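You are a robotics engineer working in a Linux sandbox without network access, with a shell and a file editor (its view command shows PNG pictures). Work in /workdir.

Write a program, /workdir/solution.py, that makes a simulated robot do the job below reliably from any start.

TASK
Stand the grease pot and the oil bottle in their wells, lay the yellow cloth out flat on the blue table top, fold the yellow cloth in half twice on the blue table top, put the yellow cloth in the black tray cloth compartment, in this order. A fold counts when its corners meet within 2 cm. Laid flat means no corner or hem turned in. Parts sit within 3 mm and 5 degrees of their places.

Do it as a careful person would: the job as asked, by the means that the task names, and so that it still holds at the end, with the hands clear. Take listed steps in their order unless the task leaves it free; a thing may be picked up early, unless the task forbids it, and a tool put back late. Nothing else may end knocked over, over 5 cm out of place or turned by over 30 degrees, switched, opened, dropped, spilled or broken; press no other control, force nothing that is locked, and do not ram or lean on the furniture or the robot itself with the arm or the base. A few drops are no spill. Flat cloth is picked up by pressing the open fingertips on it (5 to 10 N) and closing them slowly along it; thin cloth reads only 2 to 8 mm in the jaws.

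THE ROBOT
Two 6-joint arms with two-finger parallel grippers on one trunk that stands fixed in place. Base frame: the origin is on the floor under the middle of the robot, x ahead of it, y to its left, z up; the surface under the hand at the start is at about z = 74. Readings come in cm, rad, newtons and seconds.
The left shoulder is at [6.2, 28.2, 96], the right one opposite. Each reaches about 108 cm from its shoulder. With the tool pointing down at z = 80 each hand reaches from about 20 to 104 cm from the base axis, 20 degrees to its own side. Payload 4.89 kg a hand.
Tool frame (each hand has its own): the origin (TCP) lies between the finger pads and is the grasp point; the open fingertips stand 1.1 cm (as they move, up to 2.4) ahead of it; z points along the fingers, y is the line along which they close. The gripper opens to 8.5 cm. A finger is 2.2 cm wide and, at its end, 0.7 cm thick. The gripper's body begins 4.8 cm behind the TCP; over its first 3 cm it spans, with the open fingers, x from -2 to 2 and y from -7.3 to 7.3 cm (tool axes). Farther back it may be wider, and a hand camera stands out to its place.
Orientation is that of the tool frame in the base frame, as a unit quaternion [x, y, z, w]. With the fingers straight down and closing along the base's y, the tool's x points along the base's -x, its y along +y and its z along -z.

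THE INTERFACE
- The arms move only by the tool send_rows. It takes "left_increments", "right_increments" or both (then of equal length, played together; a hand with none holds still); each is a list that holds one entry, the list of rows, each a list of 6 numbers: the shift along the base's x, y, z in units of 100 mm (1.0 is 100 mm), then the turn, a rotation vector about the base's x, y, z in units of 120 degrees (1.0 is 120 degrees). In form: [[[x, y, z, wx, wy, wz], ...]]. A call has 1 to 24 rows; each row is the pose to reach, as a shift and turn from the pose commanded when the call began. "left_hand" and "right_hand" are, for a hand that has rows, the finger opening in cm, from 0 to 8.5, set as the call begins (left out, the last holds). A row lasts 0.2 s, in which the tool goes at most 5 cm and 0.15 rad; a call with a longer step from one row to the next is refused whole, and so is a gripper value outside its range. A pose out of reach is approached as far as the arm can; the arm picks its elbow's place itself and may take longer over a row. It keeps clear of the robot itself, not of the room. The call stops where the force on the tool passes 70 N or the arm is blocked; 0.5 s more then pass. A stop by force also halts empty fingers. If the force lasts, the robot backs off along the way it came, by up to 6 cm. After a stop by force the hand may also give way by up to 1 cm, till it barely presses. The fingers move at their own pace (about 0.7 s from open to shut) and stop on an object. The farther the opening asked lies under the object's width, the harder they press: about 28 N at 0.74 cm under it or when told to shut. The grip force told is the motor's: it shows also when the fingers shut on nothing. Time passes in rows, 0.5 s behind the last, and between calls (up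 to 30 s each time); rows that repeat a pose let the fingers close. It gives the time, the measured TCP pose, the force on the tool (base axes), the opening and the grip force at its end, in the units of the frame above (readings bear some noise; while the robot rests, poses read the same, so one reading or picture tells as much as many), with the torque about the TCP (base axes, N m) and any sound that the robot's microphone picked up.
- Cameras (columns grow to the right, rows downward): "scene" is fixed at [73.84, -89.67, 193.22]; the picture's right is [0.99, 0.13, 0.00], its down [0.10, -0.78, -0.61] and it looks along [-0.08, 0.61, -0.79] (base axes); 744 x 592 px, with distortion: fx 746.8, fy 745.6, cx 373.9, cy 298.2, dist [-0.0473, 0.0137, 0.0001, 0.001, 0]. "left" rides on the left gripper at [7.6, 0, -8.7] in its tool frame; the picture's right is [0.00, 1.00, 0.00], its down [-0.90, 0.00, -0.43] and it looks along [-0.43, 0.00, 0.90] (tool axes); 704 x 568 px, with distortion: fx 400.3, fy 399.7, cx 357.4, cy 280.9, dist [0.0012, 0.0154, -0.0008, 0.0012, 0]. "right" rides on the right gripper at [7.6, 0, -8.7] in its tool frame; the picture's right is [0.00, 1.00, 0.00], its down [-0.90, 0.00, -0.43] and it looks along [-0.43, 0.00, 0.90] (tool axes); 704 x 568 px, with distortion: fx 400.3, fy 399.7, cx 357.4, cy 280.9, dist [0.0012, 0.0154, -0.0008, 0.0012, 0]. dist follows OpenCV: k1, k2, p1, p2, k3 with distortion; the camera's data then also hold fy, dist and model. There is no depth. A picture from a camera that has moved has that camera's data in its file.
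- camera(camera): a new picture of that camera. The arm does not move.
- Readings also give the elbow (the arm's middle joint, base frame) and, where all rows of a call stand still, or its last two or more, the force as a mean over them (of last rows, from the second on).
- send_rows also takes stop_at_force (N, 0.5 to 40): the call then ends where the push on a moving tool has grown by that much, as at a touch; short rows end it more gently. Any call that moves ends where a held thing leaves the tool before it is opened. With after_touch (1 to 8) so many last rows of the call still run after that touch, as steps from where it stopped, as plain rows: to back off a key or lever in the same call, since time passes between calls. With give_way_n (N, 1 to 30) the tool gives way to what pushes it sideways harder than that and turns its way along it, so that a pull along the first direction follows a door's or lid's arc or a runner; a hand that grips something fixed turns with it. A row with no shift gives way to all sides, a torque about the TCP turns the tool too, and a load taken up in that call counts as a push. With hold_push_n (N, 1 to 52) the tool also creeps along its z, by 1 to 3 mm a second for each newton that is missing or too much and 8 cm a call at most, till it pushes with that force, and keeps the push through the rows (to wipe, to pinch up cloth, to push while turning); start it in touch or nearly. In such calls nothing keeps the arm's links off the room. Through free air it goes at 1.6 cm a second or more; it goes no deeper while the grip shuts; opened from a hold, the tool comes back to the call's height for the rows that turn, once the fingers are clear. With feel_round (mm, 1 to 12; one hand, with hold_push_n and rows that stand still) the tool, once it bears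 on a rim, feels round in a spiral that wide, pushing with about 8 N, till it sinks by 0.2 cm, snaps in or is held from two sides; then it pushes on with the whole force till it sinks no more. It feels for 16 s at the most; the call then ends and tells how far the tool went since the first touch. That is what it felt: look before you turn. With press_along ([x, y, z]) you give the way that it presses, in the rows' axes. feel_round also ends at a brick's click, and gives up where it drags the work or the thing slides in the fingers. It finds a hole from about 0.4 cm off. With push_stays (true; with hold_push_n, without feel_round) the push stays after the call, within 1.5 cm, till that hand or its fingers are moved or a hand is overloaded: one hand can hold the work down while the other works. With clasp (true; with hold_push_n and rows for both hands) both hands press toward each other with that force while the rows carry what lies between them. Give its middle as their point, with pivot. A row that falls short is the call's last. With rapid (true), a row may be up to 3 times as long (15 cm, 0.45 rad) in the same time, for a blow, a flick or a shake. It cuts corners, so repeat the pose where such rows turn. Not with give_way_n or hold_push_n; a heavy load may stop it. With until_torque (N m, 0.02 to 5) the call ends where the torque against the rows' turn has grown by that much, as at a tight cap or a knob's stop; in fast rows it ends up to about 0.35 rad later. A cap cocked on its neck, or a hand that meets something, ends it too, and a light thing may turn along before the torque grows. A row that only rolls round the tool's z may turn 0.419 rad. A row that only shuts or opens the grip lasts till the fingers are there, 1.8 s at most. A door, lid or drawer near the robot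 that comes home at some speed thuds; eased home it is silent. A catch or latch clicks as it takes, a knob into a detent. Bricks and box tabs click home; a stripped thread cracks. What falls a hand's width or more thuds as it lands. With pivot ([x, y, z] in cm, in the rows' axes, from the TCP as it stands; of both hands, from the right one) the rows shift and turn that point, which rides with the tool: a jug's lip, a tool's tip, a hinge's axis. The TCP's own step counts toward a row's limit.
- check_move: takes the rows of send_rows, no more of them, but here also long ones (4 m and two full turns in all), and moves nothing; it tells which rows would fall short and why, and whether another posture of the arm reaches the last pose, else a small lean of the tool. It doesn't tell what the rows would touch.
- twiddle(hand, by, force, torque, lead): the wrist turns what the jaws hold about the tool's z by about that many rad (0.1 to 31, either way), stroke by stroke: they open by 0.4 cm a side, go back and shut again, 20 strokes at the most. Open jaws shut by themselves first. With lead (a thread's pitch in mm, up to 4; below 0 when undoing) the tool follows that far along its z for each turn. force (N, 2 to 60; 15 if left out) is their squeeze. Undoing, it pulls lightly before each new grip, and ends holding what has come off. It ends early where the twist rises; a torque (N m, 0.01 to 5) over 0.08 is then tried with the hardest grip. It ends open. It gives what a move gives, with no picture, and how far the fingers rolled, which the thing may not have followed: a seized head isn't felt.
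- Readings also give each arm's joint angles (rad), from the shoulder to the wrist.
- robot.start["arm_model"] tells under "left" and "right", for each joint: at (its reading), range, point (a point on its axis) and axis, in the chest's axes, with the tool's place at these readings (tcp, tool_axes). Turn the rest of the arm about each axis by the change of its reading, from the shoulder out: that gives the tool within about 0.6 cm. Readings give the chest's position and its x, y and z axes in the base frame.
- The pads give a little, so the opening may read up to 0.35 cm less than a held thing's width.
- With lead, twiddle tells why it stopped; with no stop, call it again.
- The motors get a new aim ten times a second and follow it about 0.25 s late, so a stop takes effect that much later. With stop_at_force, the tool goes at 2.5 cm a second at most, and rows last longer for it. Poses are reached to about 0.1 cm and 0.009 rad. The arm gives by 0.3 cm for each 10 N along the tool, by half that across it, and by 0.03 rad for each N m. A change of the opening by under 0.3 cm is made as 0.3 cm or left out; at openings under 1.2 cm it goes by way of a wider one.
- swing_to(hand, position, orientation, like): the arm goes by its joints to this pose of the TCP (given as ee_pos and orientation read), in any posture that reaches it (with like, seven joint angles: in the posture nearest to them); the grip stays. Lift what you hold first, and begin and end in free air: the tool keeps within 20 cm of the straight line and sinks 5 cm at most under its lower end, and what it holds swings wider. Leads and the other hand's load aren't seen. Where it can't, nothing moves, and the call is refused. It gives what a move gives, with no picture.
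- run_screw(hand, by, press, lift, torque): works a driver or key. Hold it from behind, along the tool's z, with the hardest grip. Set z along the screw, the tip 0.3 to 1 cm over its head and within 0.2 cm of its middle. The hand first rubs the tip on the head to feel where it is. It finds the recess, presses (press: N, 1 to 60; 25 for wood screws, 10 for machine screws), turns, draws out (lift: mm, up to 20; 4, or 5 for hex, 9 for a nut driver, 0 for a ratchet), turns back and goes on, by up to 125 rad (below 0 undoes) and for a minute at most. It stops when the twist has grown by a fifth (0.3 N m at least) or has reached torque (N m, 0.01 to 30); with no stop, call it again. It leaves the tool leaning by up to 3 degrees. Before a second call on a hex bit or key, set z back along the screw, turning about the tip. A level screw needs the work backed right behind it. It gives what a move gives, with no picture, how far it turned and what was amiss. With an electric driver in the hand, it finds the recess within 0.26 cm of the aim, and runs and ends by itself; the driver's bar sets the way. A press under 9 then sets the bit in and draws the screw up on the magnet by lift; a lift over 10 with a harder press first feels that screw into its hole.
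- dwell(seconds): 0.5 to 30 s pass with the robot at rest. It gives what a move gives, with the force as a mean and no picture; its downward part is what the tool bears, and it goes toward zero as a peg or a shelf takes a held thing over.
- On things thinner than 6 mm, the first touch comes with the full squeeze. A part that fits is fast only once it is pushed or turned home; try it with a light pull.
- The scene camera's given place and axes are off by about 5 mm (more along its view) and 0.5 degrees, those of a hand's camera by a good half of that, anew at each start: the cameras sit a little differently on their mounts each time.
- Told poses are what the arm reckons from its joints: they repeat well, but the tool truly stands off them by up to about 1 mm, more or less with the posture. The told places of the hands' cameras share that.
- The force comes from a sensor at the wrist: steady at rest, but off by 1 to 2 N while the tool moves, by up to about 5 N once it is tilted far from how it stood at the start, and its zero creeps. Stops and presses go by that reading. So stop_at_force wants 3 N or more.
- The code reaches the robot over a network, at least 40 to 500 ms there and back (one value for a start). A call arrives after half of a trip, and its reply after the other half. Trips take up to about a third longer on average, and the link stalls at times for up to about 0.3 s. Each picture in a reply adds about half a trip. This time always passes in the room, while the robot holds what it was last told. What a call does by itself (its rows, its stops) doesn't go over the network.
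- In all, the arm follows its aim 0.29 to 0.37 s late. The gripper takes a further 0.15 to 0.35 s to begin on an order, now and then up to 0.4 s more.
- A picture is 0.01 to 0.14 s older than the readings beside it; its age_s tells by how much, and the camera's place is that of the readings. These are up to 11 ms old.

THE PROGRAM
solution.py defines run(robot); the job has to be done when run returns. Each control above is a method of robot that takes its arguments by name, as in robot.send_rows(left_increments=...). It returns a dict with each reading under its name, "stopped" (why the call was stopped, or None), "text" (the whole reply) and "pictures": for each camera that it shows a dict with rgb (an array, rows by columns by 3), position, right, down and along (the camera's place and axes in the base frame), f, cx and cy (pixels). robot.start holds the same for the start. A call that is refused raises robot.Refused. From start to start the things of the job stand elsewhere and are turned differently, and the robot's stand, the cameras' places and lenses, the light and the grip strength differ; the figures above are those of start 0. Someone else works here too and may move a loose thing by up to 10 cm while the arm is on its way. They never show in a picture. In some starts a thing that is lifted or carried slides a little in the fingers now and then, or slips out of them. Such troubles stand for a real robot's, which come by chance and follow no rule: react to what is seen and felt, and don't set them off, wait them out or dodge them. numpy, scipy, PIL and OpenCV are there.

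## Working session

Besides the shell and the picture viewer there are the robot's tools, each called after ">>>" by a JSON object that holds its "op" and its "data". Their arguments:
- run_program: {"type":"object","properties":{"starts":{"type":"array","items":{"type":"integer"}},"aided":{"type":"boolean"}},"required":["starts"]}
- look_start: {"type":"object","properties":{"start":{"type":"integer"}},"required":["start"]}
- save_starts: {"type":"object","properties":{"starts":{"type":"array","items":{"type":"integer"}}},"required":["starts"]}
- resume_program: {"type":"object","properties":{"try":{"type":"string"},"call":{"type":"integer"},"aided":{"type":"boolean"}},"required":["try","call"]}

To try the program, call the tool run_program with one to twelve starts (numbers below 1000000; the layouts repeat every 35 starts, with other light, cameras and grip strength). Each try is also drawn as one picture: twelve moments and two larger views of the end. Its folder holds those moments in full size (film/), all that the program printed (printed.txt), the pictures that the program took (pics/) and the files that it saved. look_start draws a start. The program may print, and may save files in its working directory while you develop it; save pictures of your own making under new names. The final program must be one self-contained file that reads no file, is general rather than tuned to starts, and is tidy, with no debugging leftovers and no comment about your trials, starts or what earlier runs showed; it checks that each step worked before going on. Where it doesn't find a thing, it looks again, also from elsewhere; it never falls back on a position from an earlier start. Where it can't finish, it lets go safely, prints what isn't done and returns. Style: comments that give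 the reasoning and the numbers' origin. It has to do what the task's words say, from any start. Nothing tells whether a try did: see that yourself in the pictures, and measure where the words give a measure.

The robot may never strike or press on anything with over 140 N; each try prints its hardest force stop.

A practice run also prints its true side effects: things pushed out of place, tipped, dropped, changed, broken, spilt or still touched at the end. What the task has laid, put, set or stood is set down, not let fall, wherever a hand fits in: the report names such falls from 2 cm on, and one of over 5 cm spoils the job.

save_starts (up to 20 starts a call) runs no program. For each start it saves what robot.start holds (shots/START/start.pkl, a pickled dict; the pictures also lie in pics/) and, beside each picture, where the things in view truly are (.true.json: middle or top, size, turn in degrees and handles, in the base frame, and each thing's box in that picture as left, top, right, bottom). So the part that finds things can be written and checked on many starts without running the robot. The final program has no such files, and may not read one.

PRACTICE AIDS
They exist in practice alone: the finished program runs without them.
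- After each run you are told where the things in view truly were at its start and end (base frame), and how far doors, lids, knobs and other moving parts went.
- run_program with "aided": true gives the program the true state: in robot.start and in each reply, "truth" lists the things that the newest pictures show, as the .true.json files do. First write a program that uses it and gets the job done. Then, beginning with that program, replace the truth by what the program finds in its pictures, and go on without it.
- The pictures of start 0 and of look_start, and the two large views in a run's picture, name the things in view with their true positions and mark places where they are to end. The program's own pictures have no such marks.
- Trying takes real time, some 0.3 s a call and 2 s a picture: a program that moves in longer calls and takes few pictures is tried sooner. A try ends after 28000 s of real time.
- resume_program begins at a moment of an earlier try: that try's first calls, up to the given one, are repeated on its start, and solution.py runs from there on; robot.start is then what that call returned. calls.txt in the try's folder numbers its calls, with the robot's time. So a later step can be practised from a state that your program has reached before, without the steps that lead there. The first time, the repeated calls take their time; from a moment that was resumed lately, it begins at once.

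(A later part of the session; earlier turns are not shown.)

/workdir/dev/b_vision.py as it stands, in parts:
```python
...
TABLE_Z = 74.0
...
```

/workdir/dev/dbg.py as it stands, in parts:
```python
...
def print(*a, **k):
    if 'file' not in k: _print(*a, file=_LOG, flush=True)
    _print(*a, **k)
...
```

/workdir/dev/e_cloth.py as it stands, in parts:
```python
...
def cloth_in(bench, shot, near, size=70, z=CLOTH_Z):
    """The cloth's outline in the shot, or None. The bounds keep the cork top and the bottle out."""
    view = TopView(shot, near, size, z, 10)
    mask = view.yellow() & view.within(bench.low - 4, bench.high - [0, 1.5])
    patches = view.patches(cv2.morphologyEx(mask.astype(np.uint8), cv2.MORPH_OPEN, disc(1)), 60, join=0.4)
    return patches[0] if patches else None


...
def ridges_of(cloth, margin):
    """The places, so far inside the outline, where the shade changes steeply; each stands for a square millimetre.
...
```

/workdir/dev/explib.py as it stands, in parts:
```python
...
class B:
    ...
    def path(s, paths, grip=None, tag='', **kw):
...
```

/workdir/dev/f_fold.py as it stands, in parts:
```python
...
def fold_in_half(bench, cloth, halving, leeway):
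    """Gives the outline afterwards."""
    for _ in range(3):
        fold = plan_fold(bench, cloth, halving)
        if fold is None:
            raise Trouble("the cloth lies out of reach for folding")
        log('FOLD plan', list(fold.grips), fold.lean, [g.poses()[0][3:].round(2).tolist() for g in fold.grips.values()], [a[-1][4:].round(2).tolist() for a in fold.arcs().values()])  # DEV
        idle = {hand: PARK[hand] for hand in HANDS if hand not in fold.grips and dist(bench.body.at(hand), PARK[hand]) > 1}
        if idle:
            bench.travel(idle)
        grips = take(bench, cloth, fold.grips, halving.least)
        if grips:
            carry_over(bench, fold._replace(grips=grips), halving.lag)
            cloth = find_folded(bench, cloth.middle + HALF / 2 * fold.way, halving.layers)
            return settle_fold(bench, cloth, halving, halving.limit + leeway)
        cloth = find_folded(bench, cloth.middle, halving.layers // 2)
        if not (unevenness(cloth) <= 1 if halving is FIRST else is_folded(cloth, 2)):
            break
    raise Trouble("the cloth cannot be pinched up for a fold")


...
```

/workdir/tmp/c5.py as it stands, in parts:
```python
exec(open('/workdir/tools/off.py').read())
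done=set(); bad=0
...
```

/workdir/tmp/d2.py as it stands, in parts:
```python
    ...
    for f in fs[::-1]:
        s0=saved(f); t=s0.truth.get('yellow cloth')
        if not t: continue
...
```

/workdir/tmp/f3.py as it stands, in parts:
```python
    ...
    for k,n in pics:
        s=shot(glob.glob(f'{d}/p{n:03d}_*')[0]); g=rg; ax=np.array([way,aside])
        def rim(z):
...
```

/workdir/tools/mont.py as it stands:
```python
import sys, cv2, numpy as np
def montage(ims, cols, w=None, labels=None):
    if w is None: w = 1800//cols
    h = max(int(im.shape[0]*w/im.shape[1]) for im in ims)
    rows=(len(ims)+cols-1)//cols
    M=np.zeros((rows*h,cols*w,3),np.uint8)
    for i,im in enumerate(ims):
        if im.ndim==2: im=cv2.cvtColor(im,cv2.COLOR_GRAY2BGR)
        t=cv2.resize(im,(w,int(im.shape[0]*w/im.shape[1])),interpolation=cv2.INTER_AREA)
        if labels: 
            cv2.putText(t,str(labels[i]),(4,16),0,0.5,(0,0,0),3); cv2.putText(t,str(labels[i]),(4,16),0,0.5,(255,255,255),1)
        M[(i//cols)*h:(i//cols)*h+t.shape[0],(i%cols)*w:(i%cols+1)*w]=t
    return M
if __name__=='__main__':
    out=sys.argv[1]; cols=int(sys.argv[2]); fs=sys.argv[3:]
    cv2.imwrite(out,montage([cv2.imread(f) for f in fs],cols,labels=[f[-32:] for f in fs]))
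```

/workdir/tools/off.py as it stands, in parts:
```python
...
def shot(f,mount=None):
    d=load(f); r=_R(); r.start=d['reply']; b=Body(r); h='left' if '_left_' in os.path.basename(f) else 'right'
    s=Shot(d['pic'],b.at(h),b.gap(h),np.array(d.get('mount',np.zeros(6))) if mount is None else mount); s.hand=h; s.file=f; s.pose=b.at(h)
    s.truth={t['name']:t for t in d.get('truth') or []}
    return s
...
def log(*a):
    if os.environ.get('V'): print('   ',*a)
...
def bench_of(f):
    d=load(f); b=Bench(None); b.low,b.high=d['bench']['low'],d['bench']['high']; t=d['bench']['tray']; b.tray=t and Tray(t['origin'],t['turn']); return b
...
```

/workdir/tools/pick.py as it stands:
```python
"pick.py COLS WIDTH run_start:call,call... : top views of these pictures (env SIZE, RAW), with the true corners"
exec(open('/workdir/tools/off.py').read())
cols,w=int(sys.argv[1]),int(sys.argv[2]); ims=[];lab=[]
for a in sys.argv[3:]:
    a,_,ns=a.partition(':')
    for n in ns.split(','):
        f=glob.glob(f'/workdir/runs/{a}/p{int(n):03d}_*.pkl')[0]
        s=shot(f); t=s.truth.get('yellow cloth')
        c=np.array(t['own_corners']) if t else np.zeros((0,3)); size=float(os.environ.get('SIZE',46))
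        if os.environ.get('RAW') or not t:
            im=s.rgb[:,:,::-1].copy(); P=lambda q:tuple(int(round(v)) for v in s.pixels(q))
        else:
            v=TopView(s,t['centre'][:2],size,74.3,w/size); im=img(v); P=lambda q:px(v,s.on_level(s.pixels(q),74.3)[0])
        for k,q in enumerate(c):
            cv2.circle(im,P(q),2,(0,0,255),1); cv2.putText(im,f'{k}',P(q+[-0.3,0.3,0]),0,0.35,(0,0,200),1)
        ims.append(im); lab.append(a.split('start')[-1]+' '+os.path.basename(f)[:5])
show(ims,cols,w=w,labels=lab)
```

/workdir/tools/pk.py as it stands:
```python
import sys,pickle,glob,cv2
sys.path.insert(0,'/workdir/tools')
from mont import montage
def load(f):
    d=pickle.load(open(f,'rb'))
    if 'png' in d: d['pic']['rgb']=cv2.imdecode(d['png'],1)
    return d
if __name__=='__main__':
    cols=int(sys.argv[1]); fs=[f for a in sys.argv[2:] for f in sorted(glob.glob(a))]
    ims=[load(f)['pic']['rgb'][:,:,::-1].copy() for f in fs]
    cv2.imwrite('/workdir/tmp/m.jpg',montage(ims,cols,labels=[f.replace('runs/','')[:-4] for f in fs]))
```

```bash
cd /workdir && sed -n '/^class Pinch/,/^def smooth/p' dev/e_cloth.py; for d in runs/072_* runs/068_*; do echo "$(basename $d) $(awk '/^FOLD plan/{p=($0!~/left.*right|right.*left/)} p&&/^PINCH|^SHIFT|^HELD|^TAKE|^FOLD plan/{printf "%s | ", $0} p&&/^STACK carried4/{print $3,$4; p=0}' $d/log.txt | sed -E 's/FOLD plan //g; s/  */ /g' | cut -c1-330)"; done
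```

```text
class Pinch(NamedTuple):
    """A way to pinch up the cloth's edge."""
    gap: float      # of the jaws as they come down
    outside: float  # how far off the edge the outer finger then stands
    lean: float     # inwards, so that the outer finger runs on the table beside thick cloth
    slide: float    # inwards, before the jaws shut

    def holds(self):
        """The length of cloth that it takes up."""
        return self.gap - self.outside + self.slide


PLAIN = Pinch(2.6, 0.0, 0.0, 0.0)
LEANING = Pinch(3.2, 0.5, 0.1, 0.0)
SCOOP = Pinch(3.5, 0.7, 0.08, 1.5)  # takes loose layers together
DEEP = Pinch(4.0, -1.0, 0.0, 0.0)


def tips_short(gap):
    """How far open fingertips stand behind shut ones; the fingers swing on 5.7 cm links."""
    return 5.7 - np.sqrt(5.7**2 - max(gap / 2 - 0.5, 0)**2)


def on_table(hand, xy, yaw, lean=(0.0, 0.0)):
    """A pinching pose; to reach far it leans only so that both fingertips still touch."""
    p = within_reach(hand, pose(xy, TABLE_Z, yaw, lean), towards(yaw), most=0.5)
    return raised(p, 1.1 * np.sin(np.linalg.norm(p[4:])))


class Grip(NamedTuple):
    """Where and how a hand pinches."""
    hand: str
    edge: np.ndarray     # the place on the cloth's edge
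    inwards: np.ndarray  # from there into the cloth
    along: np.ndarray    # the edge, away from the corner
    yaw: float
    pinches: tuple       # the first is used, the others are in reserve

    def poses(self):
        """Where the fingers come down, and where they shut."""
        pinch, closing = self.pinches[0], left_of(towards(self.yaw))
        closing = closing * np.sign(closing @ self.inwards)
        middle = self.edge + (pinch.gap / 2 - pinch.outside) * self.inwards
        # Leaning sideways, only the fingertips' corners touch, 1 cm from their middles.
        sideways = on_table(self.hand, middle, self.yaw)[4:] @ self.along
        p = on_table(self.hand, middle + np.clip(sideways / 0.15, 0, 1) * self.along, self.yaw)
        p += [0, 0, pinch.gap / 2 * np.sin(pinch.lean), 0, *(pinch.lean * closing)]
        return p, p + [*(pinch.slide * closing), 0, 0, 0, 0]

    def possible(self, bench):
        return all(Arm(self.hand, p).fits and bench.room(self.hand, p, self.pinches[0].gap) > 0.1 for p in self.poses())


def passable(bench, ways, margin=1.0):
    """Whether the hands' poses are all in reach and clear of the room and of each other."""
    return (all(Arm(hand, p).fits and bench.room(hand, p) > margin for hand, way in ways.items() for p in way)
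            and (len(ways) == 1 or min(map(clearance, ways["left"], ways["right"])) > margin))


def hover(bench, cloth, poses, jaws):
    """Takes the hands to these poses over the cloth; tells whether it still lies where it was seen."""
    bench.travel(poses, jaws)
    if all(lies_as_seen(bench, hand, cloth, p[:2]) for hand, p in poses.items()):
        return True
    if dist(find_cloth(bench, cloth.middle).middle, cloth.middle) > 1:
        return False
    bench.travel(poses, jaws)
    return True


def holding(body, hands=HANDS, least=EMPTY):
    return [hand for hand in hands if body.gap(hand) > least]


def pinch_up(body, grips, push):
    """Presses the open fingertips on the cloth with push newtons, shuts them slowly and lifts them a little."""
    gaps = {grip.hand: grip.pinches[0].gap for grip in grips}
    poses = {grip.hand: grip.poses() for grip in grips}
    body.move({hand: raised(down, 1.4) for hand, (down, _) in poses.items()}, speed=3)
    body.move({hand: raised(down, -1.1) for hand, (down, _) in poses.items()}, speed=0.5, stop_at_force=4)
    body.stay(poses, 2, hold_push_n=push)
    if any(grip.pinches[0].slide for grip in grips):
        body.move({hand: body.at(hand) + shut - down for hand, (down, shut) in poses.items()}, speed=0.4, hold_push_n=5)
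    for share in (0.5, 0):
        body.stay(poses, 2, {hand: 1.5 + share * (gap - 1.5) for hand, gap in gaps.items()}, hold_push_n=push + 1)
    body.set_jaws(dict.fromkeys(poses, 0))
    first = [(body.gap(hand), body.squeeze(hand)) for hand in poses]  # DEV
    # On the table the fingertips may stick short of the full squeeze.
    body.follow({hand: [raised(body.at(hand), up) for up in (0.2, 1.5)] for hand in poses}, speed=0.2)
    log('PINCH', [(g.hand[0], g.pinches[0][:4], f, body.gap(g.hand), body.squeeze(g.hand)) for g, f in zip(grips, first)])  # DEV


def next_try(bench, grip):
    """The grip with its next pinch, at the place where the hand's camera now shows the cloth's edge."""
    bench.body.move({grip.hand: raised(grip.poses()[0], 8)}, jaws={grip.hand: grip.pinches[1].gap})
    view = TopView(bench.shoot(grip.hand), grip.edge, 7, CLOTH_Z, 10)
    offsets = view.places[view.yellow()] - grip.edge
    depths = offsets[np.abs(offsets @ left_of(grip.inwards)) < 1] @ grip.inwards
    shift = np.percentile(depths, 2) if len(depths) > 100 else 0
    log('RETRY', grip.hand, round(shift, 2))  # DEV
    return grip._replace(edge=grip.edge + shift * grip.inwards, pinches=grip.pinches[1:])


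def take(bench, cloth, grips, least=EMPTY):
    """Pinches the cloth up; a hand whose jaws read under least tries again. Gives the grips that hold, or None after letting go."""
    body, grips = bench.body, dict(grips)
    if not hover(bench, cloth, {hand: raised(grip.poses()[0], 10) for hand, grip in grips.items()},
                 {hand: grip.pinches[0].gap for hand, grip in grips.items()}):
        return None
    pinch_up(body, grips.values(), 6)
    for hand in grips:
        while not holding(body, [hand], least) and len(grips[hand].pinches) > 1:
            grips[hand] = next_try(bench, grips[hand])
            if grips[hand].possible(bench):
                pinch_up(body, [grips[hand]], 8)
            else:
                body.set_jaws({hand: 0})
    if len(holding(body, grips, least)) == len(grips):
        return grips
    body.set_jaws(dict.fromkeys(grips, 2.5))
    return None


def let_go_of_hem(body, hands, way):
    """Opens the hands just over the table and draws them off along way."""
    if any(body.at(hand)[2] > TABLE_Z + 4 for hand in hands):  # they have been held up on the way down
        body.move({hand: raised(body.at(hand), TABLE_Z + 2.8 - body.at(hand)[2]) for hand in hands}, speed=0.5, stop_at_force=5)
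    body.set_jaws(dict.fromkeys(hands, 2.5))
    body.follow({hand: [within_reach(hand, body.at(hand) + [*(3.5 * way), up, 0, 0, 0]) for up in (0.3, 6)] for hand in hands}, speed=1.5)


def smooth(bench, edge, out, stroke=3.5, bend=1.2):
072_start829 ['right'] 0.6 [[-0.01, -0.0, -0.08]] [[0.01, 0.6]] | PINCH [('r', (3.5, 0.7, 0.08, 1.5), (0.36, 42.5), 0.33, 42.5)] | SHIFT [-0.01 0.04] 3.23 | HELD [(0.33, [1.0, 1.7, 0.2])] | 3d 2.0
072_start831 ['right'] 0.6 [[-0.05, -0.0, -0.08]] [[0.03, 0.6]] | PINCH [('r', (3.5, 0.7, 0.08, 1.5), (1.32, 28.2), 1.32, 27.6)] | SHIFT [-0.55 -0.43] 2.52 | HELD [(0.31, [0.2, 2.5, -0.2])] | 3d 5.4
072_start832 ['right'] 0.6 [[-0.04, -0.0, -0.08]] [[0.02, 0.6]] | PINCH [('r', (3.5, 0.7, 0.08, 1.5), (0.29, 28.0), 0.29, 27.5)] | PINCH [('r', (3.5, 0.7, 0.08, 1.5), (0.88, 27.4), 0.47, 17.7)] | SHIFT [ 0. -1.05] 4.0 | HELD [(0.36, [-1.1, 0.1, 0.6])] | 3d 6.4
072_start833 ['right'] 0.6 [[-0.08, -0.01, -0.08]] [[0.05, 0.6]] | PINCH [('r', (3.5, 0.7, 0.08, 1.5), (0.57, 24.6), 0.51, 23.7)] | SHIFT [-0.22 0.21] 2.75 | HELD [(0.45, [-2.6, -1.4, -1.5])] | 3d 2.2
072_start834 ['right'] 0.6 [[0.07, 0.01, -0.08]] [[-0.04, 0.6]] | PINCH [('r', (3.5, 0.7, 0.08, 1.5), (0.36, 11.9), 0.36, 11.3)] | SHIFT [-0.02 0.08] 4.95 | HELD [(0.31, [-0.4, -0.2, 1.8])] | 3d 1.5
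072_start835 ['right'] 0.6 [[0.06, 0.01, -0.08]] [[-0.04, 0.6]] | PINCH [('r', (3.5, 0.7, 0.08, 1.5), (0.7, 17.7), 0.39, 19.9)] | SHIFT [-1. -0.06] 1.88 | HELD [(0.35, [0.4, 0.3, -1.3])] | 3d 4.0
072_start836 ['left'] 0.6 [[0.08, 0.01, -0.08]] [[-0.05, 0.6]] | PINCH [('l', (3.5, 0.7, 0.08, 1.5), (0.4, 20.8), 0.4, 20.9)] | SHIFT [-0.9 -0.22] 0.96 | HELD [(0.36, [-0.8, 1.1, 1.4])] | 3d 1.9
072_start837 ['right'] 0.6 [[0.11, 0.01, -0.08]] [[-0.07, 0.6]] | PINCH [('r', (3.5, 0.7, 0.08, 1.5), (0.72, 30.9), 0.4, 37.6)] | SHIFT [-0.1 0.08] 2.74 | HELD [(0.36, [-1.9, -2.2, 2.3])] | 3d 10.2
072_start839 ['right'] 0.6 [[-0.08, -0.01, -0.08]] [[0.05, 0.6]] | PINCH [('r', (3.5, 0.7, 0.08, 1.5), (0.39, 35.8), 0.39, 35.7)] | SHIFT [-0.43 0.14] 3.23 | HELD [(0.36, [-2.1, 0.2, 0.3])] | 3d 1.7
072_start840 ['right'] 0.6 [[0.01, 0.0, -0.08]] [[-0.01, 0.6]] | PINCH [('r', (3.5, 0.7, 0.08, 1.5), (0.59, 8.1), 0.41, 27.5)] | SHIFT [-0.38 0.14] 3.01 | HELD [(0.37, [-0.1, 1.7, 0.7])] | 3d 1.7
072_start841 ['right'] 0.6 [[-0.01, -0.0, -0.08]] [[0.0, 0.6]] | PINCH [('r', (3.5, 0.7, 0.08, 1.5), (0.32, 32.0), 0.32, 31.7)] | SHIFT [-0.25 -0.27] 2.95 | HELD [(0.27, [-0.6, -1.5, 1.4])] | 3d 2.6
072_start842 
068_start811 ['left'] 0.6 [[-0.02, -0.0, -0.08]] [[0.01, 0.6]] | PINCH [('l', (3.5, 0.7, 0.08, 1.5), (0.41, 41.0), 0.41, 41.4)] | SHIFT [-1.26 -0.03] 0.46 | HELD [(0.41, [0.9, 0.2, -0.7])] | 3d 2.2
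['left'] 0.6 [[-0.01, -0.0, -0.08]] [[0.01, 0.6]] | PINCH [('l', (3.5, 0.7, 0.08, 1.5), (0.65, 9.1), 0.65, 7.9)] | SHIFT [-0.01 0.12] 3.2 | HELD [(0.54, [0.7, 0.4, -1.1])] | 3d 2.5
068_start815 ['right'] 0.6 [[-0.01, -0.0, -0.08]] [[0.01, 0.6]] | PINCH [('r', (3.5, 0.7, 0.08, 1.5), (0.76, 22.8), 0.4, 27.9)] | SHIFT [-1.14 -0.02] 1.5 | HELD [(0.36, [0.0, -1.6, 1.1])] | 3d 1.8
['right'] 0.6 [[-0.06, -0.01, -0.08]] [[0.04, 0.6]] | PINCH [('r', (3.5, 0.7, 0.08, 1.5), (0.61, 13.9), 0.44, 27.5)] | SHIFT [0.09 0.23] 2.8 | HELD [(0.44, [0.1, -2.5, 0.7])] | 3d 1.9
068_start822 ['right'] 0.6 [[0.06, 0.01, -0.08]] [[-0.04, 0.6]] | PINCH [('r', (3.5, 0.7, 0.08, 1.5), (0.35, 8.2), 0.31, 8.0)] | SHIFT [-1.18 -0.02] 1.02 | HELD [(0.31, [-0.3, 0.8, -0.1])] | 3d 2.0
068_start823 ['right'] 0.6 [[-0.09, -0.01, -0.08]] [[0.05, 0.6]] | PINCH [('r', (3.5, 0.7, 0.08, 1.5), (0.76, 10.8), 0.4, 28.6)] | SHIFT [-1.12 -0.36] 2.53 | HELD [(0.36, [0.0, 1.0, 1.3])] | 3d 3.8
068_start824 ['left'] 0.6 [[-0.1, -0.01, -0.08]] [[0.06, 0.6]] | PINCH [('l', (3.5, 0.7, 0.08, 1.5), (0.4, 20.8), 0.36, 20.5)] | SHIFT [-0.97 -0.12] 3.13 | HELD [(0.36, [-0.6, 0.5, 0.0])] | 3d 1.5
068_start825 ['right'] 0.6 [[-0.13, -0.01, -0.08]] [[0.08, 0.6]] | PINCH [('r', (3.5, 0.7, 0.08, 1.5), (0.44, 8.0), 0.37, 4.8)] | SHIFT [-0.34 0.03] 2.16 | HELD [(0.3, [-1.2, -0.3, 0.8])] | 3d 2.8
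['right'] 0.6 [[-0.03, -0.0, -0.08]] [[0.02, 0.6]] | PINCH [('r', (3.5, 0.7, 0.08, 1.5), (0.7, 15.9), 0.67, 13.2)] | SHIFT [-0.06 0.21] 3.71 | HELD [(0.67, [-1.9, -0.5, 0.6])] | 3d 1.5
068_start826 ['right'] 0.6 [[-0.07, -0.01, -0.08]] [[0.04, 0.6]] | PINCH [('r', (3.5, 0.7, 0.08, 1.5), (0.8, 14.4), 0.23, 35.3)] | PINCH [('r', (3.5, 0.7, 0.08, 1.5), (0.95, 34.6), 0.87, 32.3)] | SHIFT [-1.42 -0.24] 1.52 | HELD [(0.87, [-0.9, 0.5, -1.8])] | 3d 24.0
['right'] 0.6 [[-0.03, -0.0, -0.08]] [[0.02, 0.6]] | PINCH [('r', (3.5, 0.7, 0.08, 1.5), (0.42, 14.1), 0.34, 12.2)] | SHIFT [-0.95 -0.14] 2.55 | HELD [(0.3, [-1.5, -0.1, -1.6])] | 3d 1.6
068_start827 ['right'] 0.6 [[-0.1, -0.01, -0.08]] [[0.06, 0.6]] | PINCH [('r', (3.5, 0.7, 0.08, 1.5), (0.32, 20.6), 0.32, 20.7)] | SHIFT [-0.91 -0.13] 2.49 | HELD [(0.32, [1.1, -0.3, -1.1])] | 3d 2.2
068_start828 ['right'] 0.6 [[-0.03, -0.0, -0.08]] [[0.02, 0.6]] | PINCH [('r', (3.5, 0.7, 0.08, 1.5), (1.32, 38.1), 1.27, 35.7)] | SHIFT [-0.55 0.05] 2.66 | HELD [(0.19, [-1.5, 2.4, 0.0])] | 3d 2.4
068_start829 
068_start830 ['right'] 0.6 [[0.01, 0.0, -0.08]] [[-0.0, 0.6]] | PINCH [('r', (3.5, 0.7, 0.08, 1.5), (0.48, 26.7), 0.44, 26.9)] | SHIFT [-0.01 0.26] 4.53 | HELD [(0.44, [-0.6, 1.4, 0.5])] | 3d 1.0
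068_start838 ['right'] 0.6 [[0.12, 0.01, -0.08]] [[-0.07, 0.6]] | PINCH [('r', (3.5, 0.7, 0.08, 1.5), (0.88, 7.8), 0.76, 5.6)] | SHIFT [0.17 0.14] 5.4 | HELD [(0.72, [0.2, 1.1, 1.8])] | 3d 1.5
['right'] 0.6 [[-0.01, -0.0, -0.08]] [[0.0, 0.6]] | PINCH [('r', (3.5, 0.7, 0.08, 1.5), (0.48, 28.2), 0.48, 28.1)] | SHIFT [-0.11 0.13] 2.65 | HELD [(0.44, [1.1, 0.9, 1.5])] | 3d 2.4
```

```bash
cd /workdir && ls runs/072_start83{1,7,2}/p{25,49,28,29}[0-9]_* 2>/dev/null | cut -d/ -f2,3 | cut -c10-40 | tr '\n' ' '; RAW=1 python3 tools/pick.py 3 500 072_start831:254,259 072_start832:274 072_start837:493,498,524 2>&1 | tail -1
```

```text
831/p254_right_carry_over-fold_ 831/p259_right_find_cloth-find_ 831/p285_right_find_cloth-find_ 831/p294_right_find_cloth-find_ 831/p298_right_find_cloth-lay_f 831/p490_right_tip_of-settle_ti 832/p287_right_carry_over-fold_ 832/p292_right_find_cloth-find_ 837/p250_right_tip_of-settle_ti 837/p252_right_tip_of-settle_ti 837/p293_right_tip_of-settle_ti 837/p295_right_tip_of-settle_ti 837/p493_right_carry_over-fold_ 837/p498_right_find_cloth-find_ IndexError: list index out of range
```

```bash
cd /workdir && RAW=1 python3 tools/pick.py 4 420 072_start831:254,259 072_start837:493,498,524 072_start832:287,292 072_start829:226
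```

```text
(no output)
```

View /workdir/tmp/m.jpg

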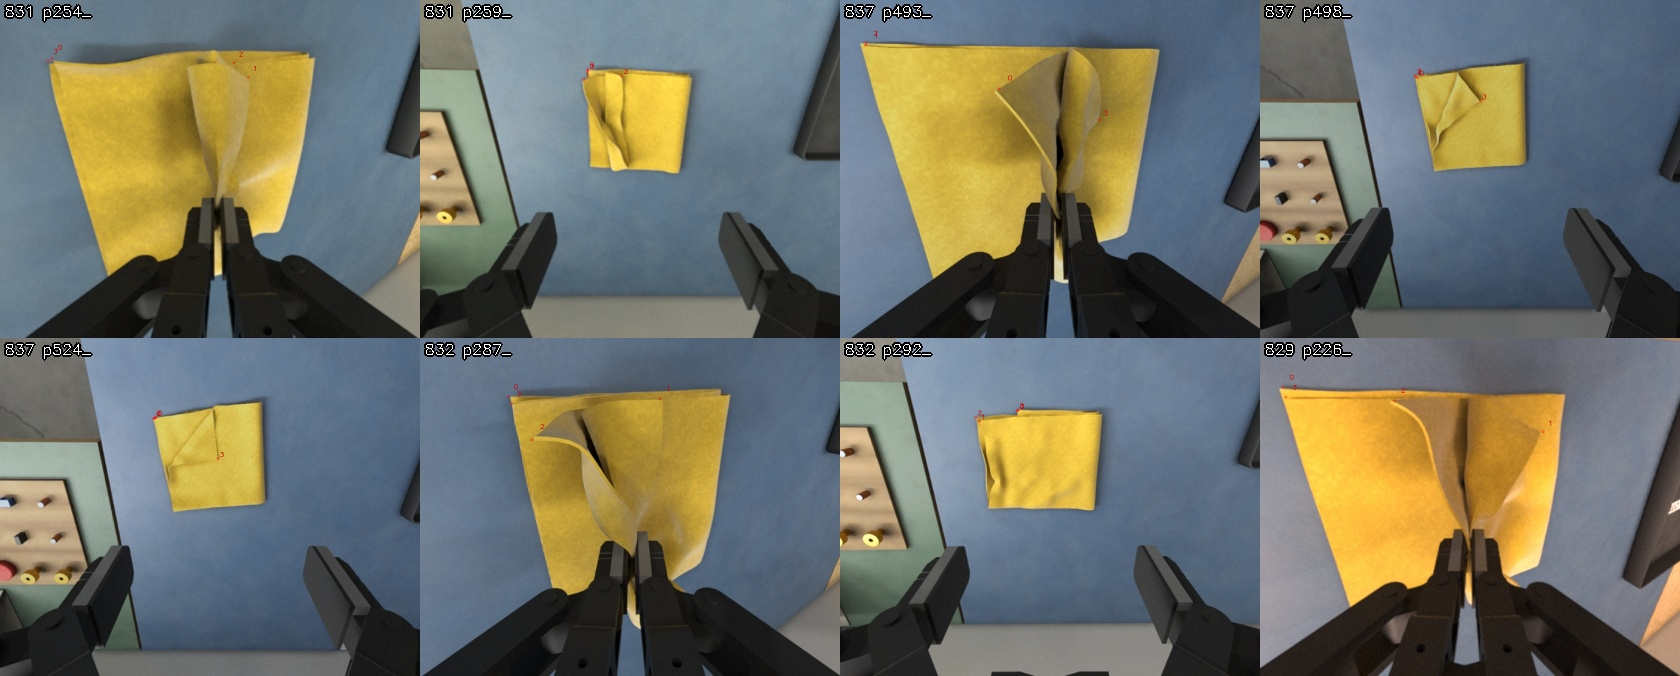

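```bash
cd /workdir && sed -n '/^class Lay/,/^def has_room/p' dev/e_cloth.py | grep -v '# DEV$'; sed -n '/^def is_neat/,/^# ----/p' dev/e_cloth.py; awk '/^   #/{n=$1} /^CLOTH|^LAY|^FETCH|^TIP|^ROOM|^UNEVEN|^PINCH/{print n,$0}' runs/072_start842/log.txt | sed -E 's/\(\[\[.*\]\], ([0-9.]+), [0-9.]+\)/open \1/; s/\([0-9.]+, -?[0-9.]+, [0-9.]+, [0-9.]+\), //g' | cut -c1-140 | grep -v PINCH | head -60
```

```text
class Lay:
    """The way by which two grips hang the cloth up and lay it down towards the robot, with the hands abreast."""

    HEIGHT = 36  # the hanging cloth is just off the table

    def __init__(self, bench, cloth, corners, styles):
        """styles gives for each hand the half turns of its wrist, and how far its jaws are askew to the corner."""
        self.bench = bench
        self.far, self.near, _ = lane(bench)
        across = unit(corners[0].tip - corners[1].tip)
        inwards = left_of(across) * np.sign(left_of(across) @ (cloth.middle - corners[0].tip))
        self.turn = wrap(np.pi / 2 - heading(across))
        self.straight = is_open(cloth) and all(corner.doubt <= TRUE_CORNER for corner in corners)
        self.hold({hand: grip_for_laying(hand, corner, partner, *style)
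                   for hand, corner, partner, style in zip(HANDS, corners, corners[::-1], styles)})
        # In the air the pinched edges are turned to lie along the line between the hands.
        self.yaws = {hand: grip.yaw - skew + wrap(heading(inwards) - heading(grip.inwards), np.pi) + self.turn
                     for (hand, grip), (_, skew) in zip(self.grips.items(), styles)}
        self.cost = abs(self.turn) + 4 * sum(abs(skew) for _, skew in styles) + sum(
            0.3 * abs(p[3] - Arm(hand, p).bearing) + 0.5 * abs(self.yaws[hand] + SIDE[hand] * np.pi / 2)
            + 3 * np.linalg.norm(p[4:]) for hand, p in self.starts.items())

    def hold(self, grips):
        self.grips, self.starts = grips, {hand: grip.poses()[1] for hand, grip in grips.items()}
        self.width = dist(*(p[:2] for p in self.starts.values()))

    def abreast(self, width, stations):
        """Both hands' poses at these (x, height, lean), so far apart."""
        y = lane(self.bench, width)[2]
        return {hand: [within_reach(hand, pose((x, y + SIDE[hand] * width / 2), TABLE_Z + z, self.yaws[hand], (lean, 0)))
                       for x, z, lean in stations] for hand in HANDS}

    def up(self):
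        start = np.mean([p[:2] for p in self.starts.values()], axis=0)
        end, ways = np.array([self.far - 8, lane(self.bench, self.width)[2]]), {hand: [] for hand in HANDS}
        for share in np.linspace(0, 1, 9)[1:]:
            turned = np.clip((share - 0.25) / 0.75, 0, 1)
            across = towards(np.pi / 2 - self.turn * (1 - turned)) * (self.width / 2 - min(1, 4 * share))
            for hand, grip in self.starts.items():
                ways[hand].append(within_reach(hand, pose(
                    start + turned * (end - start) + SIDE[hand] * across, TABLE_Z + self.HEIGHT * min(1, 1.6 * share),
                    grip[3] + turned * (self.yaws[hand] - grip[3]))))
        return ways

    def down(self, width, lean=0.0):
        return self.abreast(width, [(self.far, 33, 0), (self.far - 4, 27.5, 0), ((self.far + self.near) / 2, 16, 0.2 * lean),
                                    (self.near + 6, 5, 0.9 * lean), (self.near, release_height(lean), lean)])

    def possible(self):
        return (all(grip.possible(self.bench) for grip in self.grips.values()) and clearance(*self.starts.values()) > 1
                and passable(self.bench, self.down(29)) and passable(self.bench, self.up()))


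def plan_lay(bench, cloth, tried):
    """The lay by the likeliest pair of neighbouring corners that the hands can take. tried holds pairs of places."""
    pairs = []
    for a, b in itertools.permutations(corners_of(cloth)[:14], 2):
        span, turn = dist(a.tip, b.tip), abs(wrap(np.pi / 2 - heading(a.tip - b.tip)))
        again = sum(all(min(dist(corner.tip, xy) for xy in places) < 3.5 for corner in (a, b)) for places in tried)
        if span > 12 and turn < 2.2:
            doubt = np.log(max(a.doubt, 1.5) * max(b.doubt, 1.5))
            # A pinch bends the tip under. Only on the cloth's other side can that be smoothed out.
            same_side = left_of(a.tip - b.tip) @ (cloth.middle - a.tip) < 0
            pairs.append((doubt - min(span, 31) / 20 + 2 * (span > CLOTH_SIDE + 1.5) + 1.2 * again + 0.2 * turn
                          + same_side * (3 if is_open(cloth) else 0.05), a, b))
    styles = list(itertools.product((-1, 0, 1), (-0.5, 0, 0.5)))
    for cost, a, b in sorted(pairs, key=lambda pair: pair[0]):
        lays = [Lay(bench, cloth, (a, b), both) for both in itertools.product(styles, repeat=2)]
        for lay in sorted(lays, key=lambda lay: lay.cost):
            if lay.possible():
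                return lay
    return None


def spread(bench, lay):
    """Hangs the pinched cloth up, draws it taut and lays it down; gives the places where it was let go."""
    body, width = bench.body, lay.width - 0.3
    body.carry(lay.up(), speed=3)
    if len(holding(body)) == 2 and not lay.straight:
        body.follow(lay.abreast(lay.width, [(lay.far - 8, lay.HEIGHT, 0)]), speed=3)
        body.follow(lay.abreast(42, [(lay.far - 8, lay.HEIGHT, 0)]), speed=0.5, stop_at_force=3.5)
        width = dist(*(body.at(hand)[:2] for hand in HANDS)) - 0.8  # slack, so that the hem is not stretched
    lean = next((lean for lean in LEANS if passable(bench, lay.down(width, lean))), 0)
    down = lay.down(width, lean)
    if len(holding(body)) == 2:
        body.move({hand: way[0] for hand, way in down.items()}, speed=2)
        body.carry({hand: way[1:] for hand, way in down.items()}, speed=2.5)
        let_go_of_hem(body, HANDS, -AHEAD)
    elif holding(body):
        lay_alone(bench, holding(body)[0])
    else:
        body.set_jaws(dict.fromkeys(HANDS, OPEN))
    return [way[-1][:2] for way in down.values()]


def lay_alone(bench, hand):
    """One hand lifts the cloth clear, even if it hangs by its diagonal, and lays it down in the lane."""
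    body, (far, near, y), height = bench.body, lane(bench), TABLE_Z + 46
    body.set_jaws({other(hand): OPEN})
    body.follow(bench.ways_to({other(hand): PARK[other(hand)]})[0])
    now = body.at(hand)
    tops = [within_reach(hand, pose((x, y), height, now[3])) for x in np.linspace(far, near, 12)]
    top = next((p for p in tops if Arm(hand, p).fits), tops[-1])
    way = [*between(now, pose(now, height, now[3]), 4), top, *between(pose(top, TABLE_Z + 38, now[3]), pose((near, y), TABLE_Z + 2.8, now[3]), 4)]
    body.carry({hand: [within_reach(hand, p) for p in way]}, speed=3)
    let_go_of_hem(body, [hand], -AHEAD)


def fetch(bench, cloth):
    """Where no two corners can be had, one hand brings the cloth into the lane; it then shows other corners."""
    for corner in [*corners_of(cloth), Corner(cloth.middle, AHEAD, np.inf)]:
        for hand in (bench.nearer(corner.tip), other(bench.nearer(corner.tip))):
            yaw = closing_along(corner.inwards, Arm(hand, pose(corner.tip, TABLE_Z)).bearing)
            grip = Grip(hand, corner.tip, corner.inwards, np.zeros(2), yaw, (DEEP, SCOOP, DEEP))
            if grip.possible(bench):
                bench.travel({other(hand): PARK[other(hand)]})
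                if take(bench, cloth, {hand: grip}):
                    lay_alone(bench, hand)
                return
    raise Trouble("the cloth lies out of reach")


def tip_of(bench, corner, axes):
    """How far the cloth's tip falls short of corner, and how high it stands: from a view straight down and a slanting one.

    axes point outwards along the two hems.
    """
    out, reaches, slants, short = unit(axes.sum(0)), [], [], None
    for aside, slant in ((2, 0.0), (-10, 0.3)):
        shot = bench.look(bench.nearer(corner), corner + aside * out, 22, closing_along(out, 0), slant * out)
        cloth = cloth_in(bench, shot, corner - 3 * out, 20)
        if cloth is None:
            return np.inf, 0.0
        reaches.append(np.max((cloth.outline - corner) @ out))
        slants.append((corner - shot.place[:2]) @ out / (shot.place[2] - TABLE_Z))
        if short is None:  # hems are seldom quite straight, so the tip is measured against their last few cm
            offsets = (cloth.outline - corner) @ axes.T
            hems = [offsets[np.abs(offsets[:, 1 - k] + 3) < 1.5, k].max(initial=-9) for k in (0, 1)]
            short = max(sum(hems) / np.sqrt(2), -0.8) - reaches[0]
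    return short, (reaches[1] - reaches[0]) / (slants[1] - slants[0])


def settle_tips(bench, cloth):
    """Smooths the tips that stand up or lie turned over; gives the outline, and whether all four now lie flat."""
    open_tips, stroked, flat = [0, 1, 2, 3], set(), True
    for bend, share in ((1.2, 0), (1.4, 0.5), (1.5, 0), (1.5, 1), (0, 0)):
        corners = Quadrangle(cloth).facing(AHEAD)
        for k in list(open_tips):
            # Creases from a pinch run along the far or the near hem, so the first bend is square to these.
            axes = np.array([unit(corners[k] - corners[3 - k]), unit(corners[k] - corners[k ^ 1])])
            short, height = tip_of(bench, corners[k], axes)
            if height > (0.3 if short > 0.6 and k in stroked else 0.75) and bend:
                out = unit([1 - share, share] @ axes)
                edge = corners[k] - 1.05 * axes.sum(0) + (0.5 if share == 0.5 else 1.05) * out
                smooth(bench, edge, out, 3.5 + 2 * max(short - 0.8, 0), bend)
            elif 0.5 < short < 5 and k not in stroked and bend:
                stroked.add(k)
                smooth(bench, corners[k] + axes.sum(0), unit(axes.sum(0)), 2 * short + 3, 0)
            else:
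                open_tips.remove(k)
                flat = flat and short <= 0.6 and height < 1.1
        cloth = find_cloth(bench, cloth.middle)
        if not open_tips or not is_open(cloth):
            break
    return cloth, flat and not open_tips


def has_room(bench, cloth):
def is_neat(cloth):
    return cloth.area > 0.88 * cloth.width * cloth.length


def is_open(cloth):
    return cloth.area > 0.9 * CLOTH_SIDE**2 and is_neat(cloth)


def unevenness(cloth):
    """1 or less where the cloth lies flat: all of it shows, with straight hems and four corners."""
    if not is_open(cloth):
        return np.inf
    quad = Quadrangle(cloth)
    log('QUAD', round(cloth.area), quad.sides.round(1), quad.missing.round(1), quad.dents.round(1), 'ridges', len(ridges_of(cloth, 1)), own_offsets(quad.corners))  # DEV
    shortfall = CLOTH_SIDE - quad.sides
    return max(quad.missing.max() / 1.2, quad.dents.max() / 0.7, shortfall.max() / 1.5, (shortfall[:2] + shortfall[2:]).max() / 1.6)


# ---------------------------------------------------------------------------
#66 CLOTH 269 open 0.27 [(1.0, '3:0.2'), (4.2, '0:3.3'), (5.6, '2:0.3')]
#97 CLOTH 319 open 0.33 [(1.5, '0:0.1'), (3.5, '1:0.2'), (5.0, '2:0.8')]
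#125 CLOTH 639 open 0.63 [(0.5, '3:0.1'), (2.4, '2:0.5'), (3.2, '2:6.5'), (4.7, '0:0.3'), (6.3, '1:3.5'), (6.4, '0:3.5'), (7.1, '1:1.0')]
#144 CLOTH 966 open 0.96 [(0.7, '3:0.6'), (1.7, '2:0.4'), (2.6, '0:0.2'), (3.8, '1:0.9')]
#144 ROOM -0.02 4.4 12.6
#148 TIP 0 0.12 0.0 0:0.3/0.0
#152 TIP 1 0.24 0.43 1:0.8/0.0
#156 TIP 2 -0.28 1.09 2:0.2/1.2
#174 TIP 3 0.21 0.57 3:0.9/1.2
#180 TIP 2 -0.1 0.83 2:0.5/1.0
#200 TIP 2 0.01 0.92 2:0.6/1.1
#220 TIP 2 -0.1 0.58 2:0.6/0.6
#240 CLOTH 946 open 0.94 [(1.6, '0:0.2'), (1.8, '3:1.2'), (1.9, '1:0.9'), (3.3, '2:2.8')]
#240 ROOM -0.01 5.9 12.8
#244 TIP 0 1.34 1.24 2:3.9/0.0
#263 TIP 1 0.3 1.17 1:0.5/1.3
#281 TIP 2 1.99 1.25 0:2.5/1.5
#301 TIP 3 0.64 0.0 3:3.5/0.0
#316 TIP 0 1.08 1.08 2:3.4/0.0
#335 TIP 1 0.61 0.73 1:3.6/0.6
#348 TIP 2 2.7 0.83 0:3.2/1.0
#370 TIP 3 0.39 0.0 3:2.0/0.0
#376 TIP 0 0.43 0.49 2:1.2/0.6
#380 TIP 1 0.24 0.82 1:0.3/0.8
#398 TIP 2 0.75 0.66 0:1.3/0.8
#413 TIP 1 0.25 0.5 1:0.2/0.5
#417 TIP 2 0.23 0.57 0:0.1/0.7
#437 CLOTH 982 open 0.97 [(1.7, '1:0.1'), (1.8, '0:0.4'), (2.0, '3:0.9'), (3.2, '2:0.9')]
#437 ROOM -0.01 5.1 12.3
#441 TIP 0 0.87 1.64 2:1.3/1.7
#459 TIP 1 0.58 0.59 3:2.4/1.3
#472 TIP 2 0.04 0.5 0:0.8/0.7
#476 TIP 3 0.99 0.66 1:2.3/1.5
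#491 TIP 0 0.1 0.66 2:0.4/0.7
#495 TIP 1 0.33 0.41 3:2.3/1.1
#499 TIP 3 0.43 1.08 1:0.4/1.1
#519 TIP 3 0.5 1.23 1:0.5/1.2
#539 TIP 3 0.37 0.91 1:0.3/1.1
#559 TIP 3 0.38 0.74 1:0.4/0.8
#579 CLOTH 980 open 0.99 [(0.7, '1:0.2'), (1.2, '3:1.0'), (1.3, '2:0.2'), (1.6, '0:0.3')]
#579 ROOM -0.01 5.0 12.1
#583 TIP 0 0.26 0.65 0:0.4/0.7
#587 TIP 1 1.06 1.18 3:1.4/0.0
```

```bash
cd /workdir && cat > tmp/f1.py <<'E'
exec(open('/workdir/tools/off.py').read())
import re,ast
rows=[]
for f in sorted(glob.glob('/workdir/runs/06[3-8]_*/log.txt')+glob.glob('/workdir/runs/072_*/log.txt')):
    n=None; cur=None
    for l in open(f):
        m=re.match(r'   #(\d+) PIC',l)
        if m: n=int(m[1])
        m=re.match(r'STACK (carried4|smoothed4|end) 3d (\S+) xy (\S+)',l)
        if not m: continue
        p=glob.glob(os.path.dirname(f)+f'/p{n:03d}_*')[0]; s=shot(p); t=s.truth['yellow cloth']
        cl=cloth_in(bench_of(p),s,np.array(t['centre'][:2]),70,TABLE_Z+0.5+0.7*(m[1]=='end'))
        if cl is None: continue
        e=f"{m[1][0]}{m[3]}:{len(ridges_of(cl,3.5))}/{len(ridges_of(cl,4.5))}"
        if m[1]=='carried4': cur=[f.split('/')[3].replace('_start',' ')]; rows.append(cur)
        if cur is not None: cur.append(e)
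for r in rows:
    if any(int(e.split(':')[1].split('/')[0])>10 or float(e[1:].split(':')[0])>2.6 for e in r[1:]): print(*r)
print(len(rows))
E
python3 tmp/f1.py
```

```text
063 703 c2.3:379/242
063 735 c2.0:285/76
063 737 c1.9:316/24
063 738 c3.3:2/2
063 746 c2.0:342/209
064 703 c3.0:260/1 s3.0:0/0
064 711 c1.9:127/0 s1.9:0/0
064 738 c17.9:3/0 s17.6:0/0
064 739 c2.1:21/0 s2.1:0/0
065 821 c1.3:0/0 s1.1:0/0 e3.9:12/0
068 823 c2.3:294/152 s1.9:0/0 e1.9:0/0
068 824 c1.5:0/0 s1.3:0/0 s1.3:0/0 e2.8:0/0
068 825 c2.5:14/0 s2.1:0/0 s2.1:0/0 s2.2:0/0
068 826 c23.9:641/423
068 826 c1.4:22/0 s1.7:0/0
068 827 c1.6:61/0 s1.3:0/0 e2.3:0/0
072 831 c5.3:212/115 s5.8:302/173 s6.0:302/164 s6.0:300/171
072 832 c6.4:0/0 s6.1:0/0 s6.1:0/0 s6.2:0/0
072 835 c3.4:113/4 s2.0:0/0 e1.7:0/0
072 837 c10.1:118/21 s10.9:191/122 s11.2:0/0 e11.9:37/16
49
```

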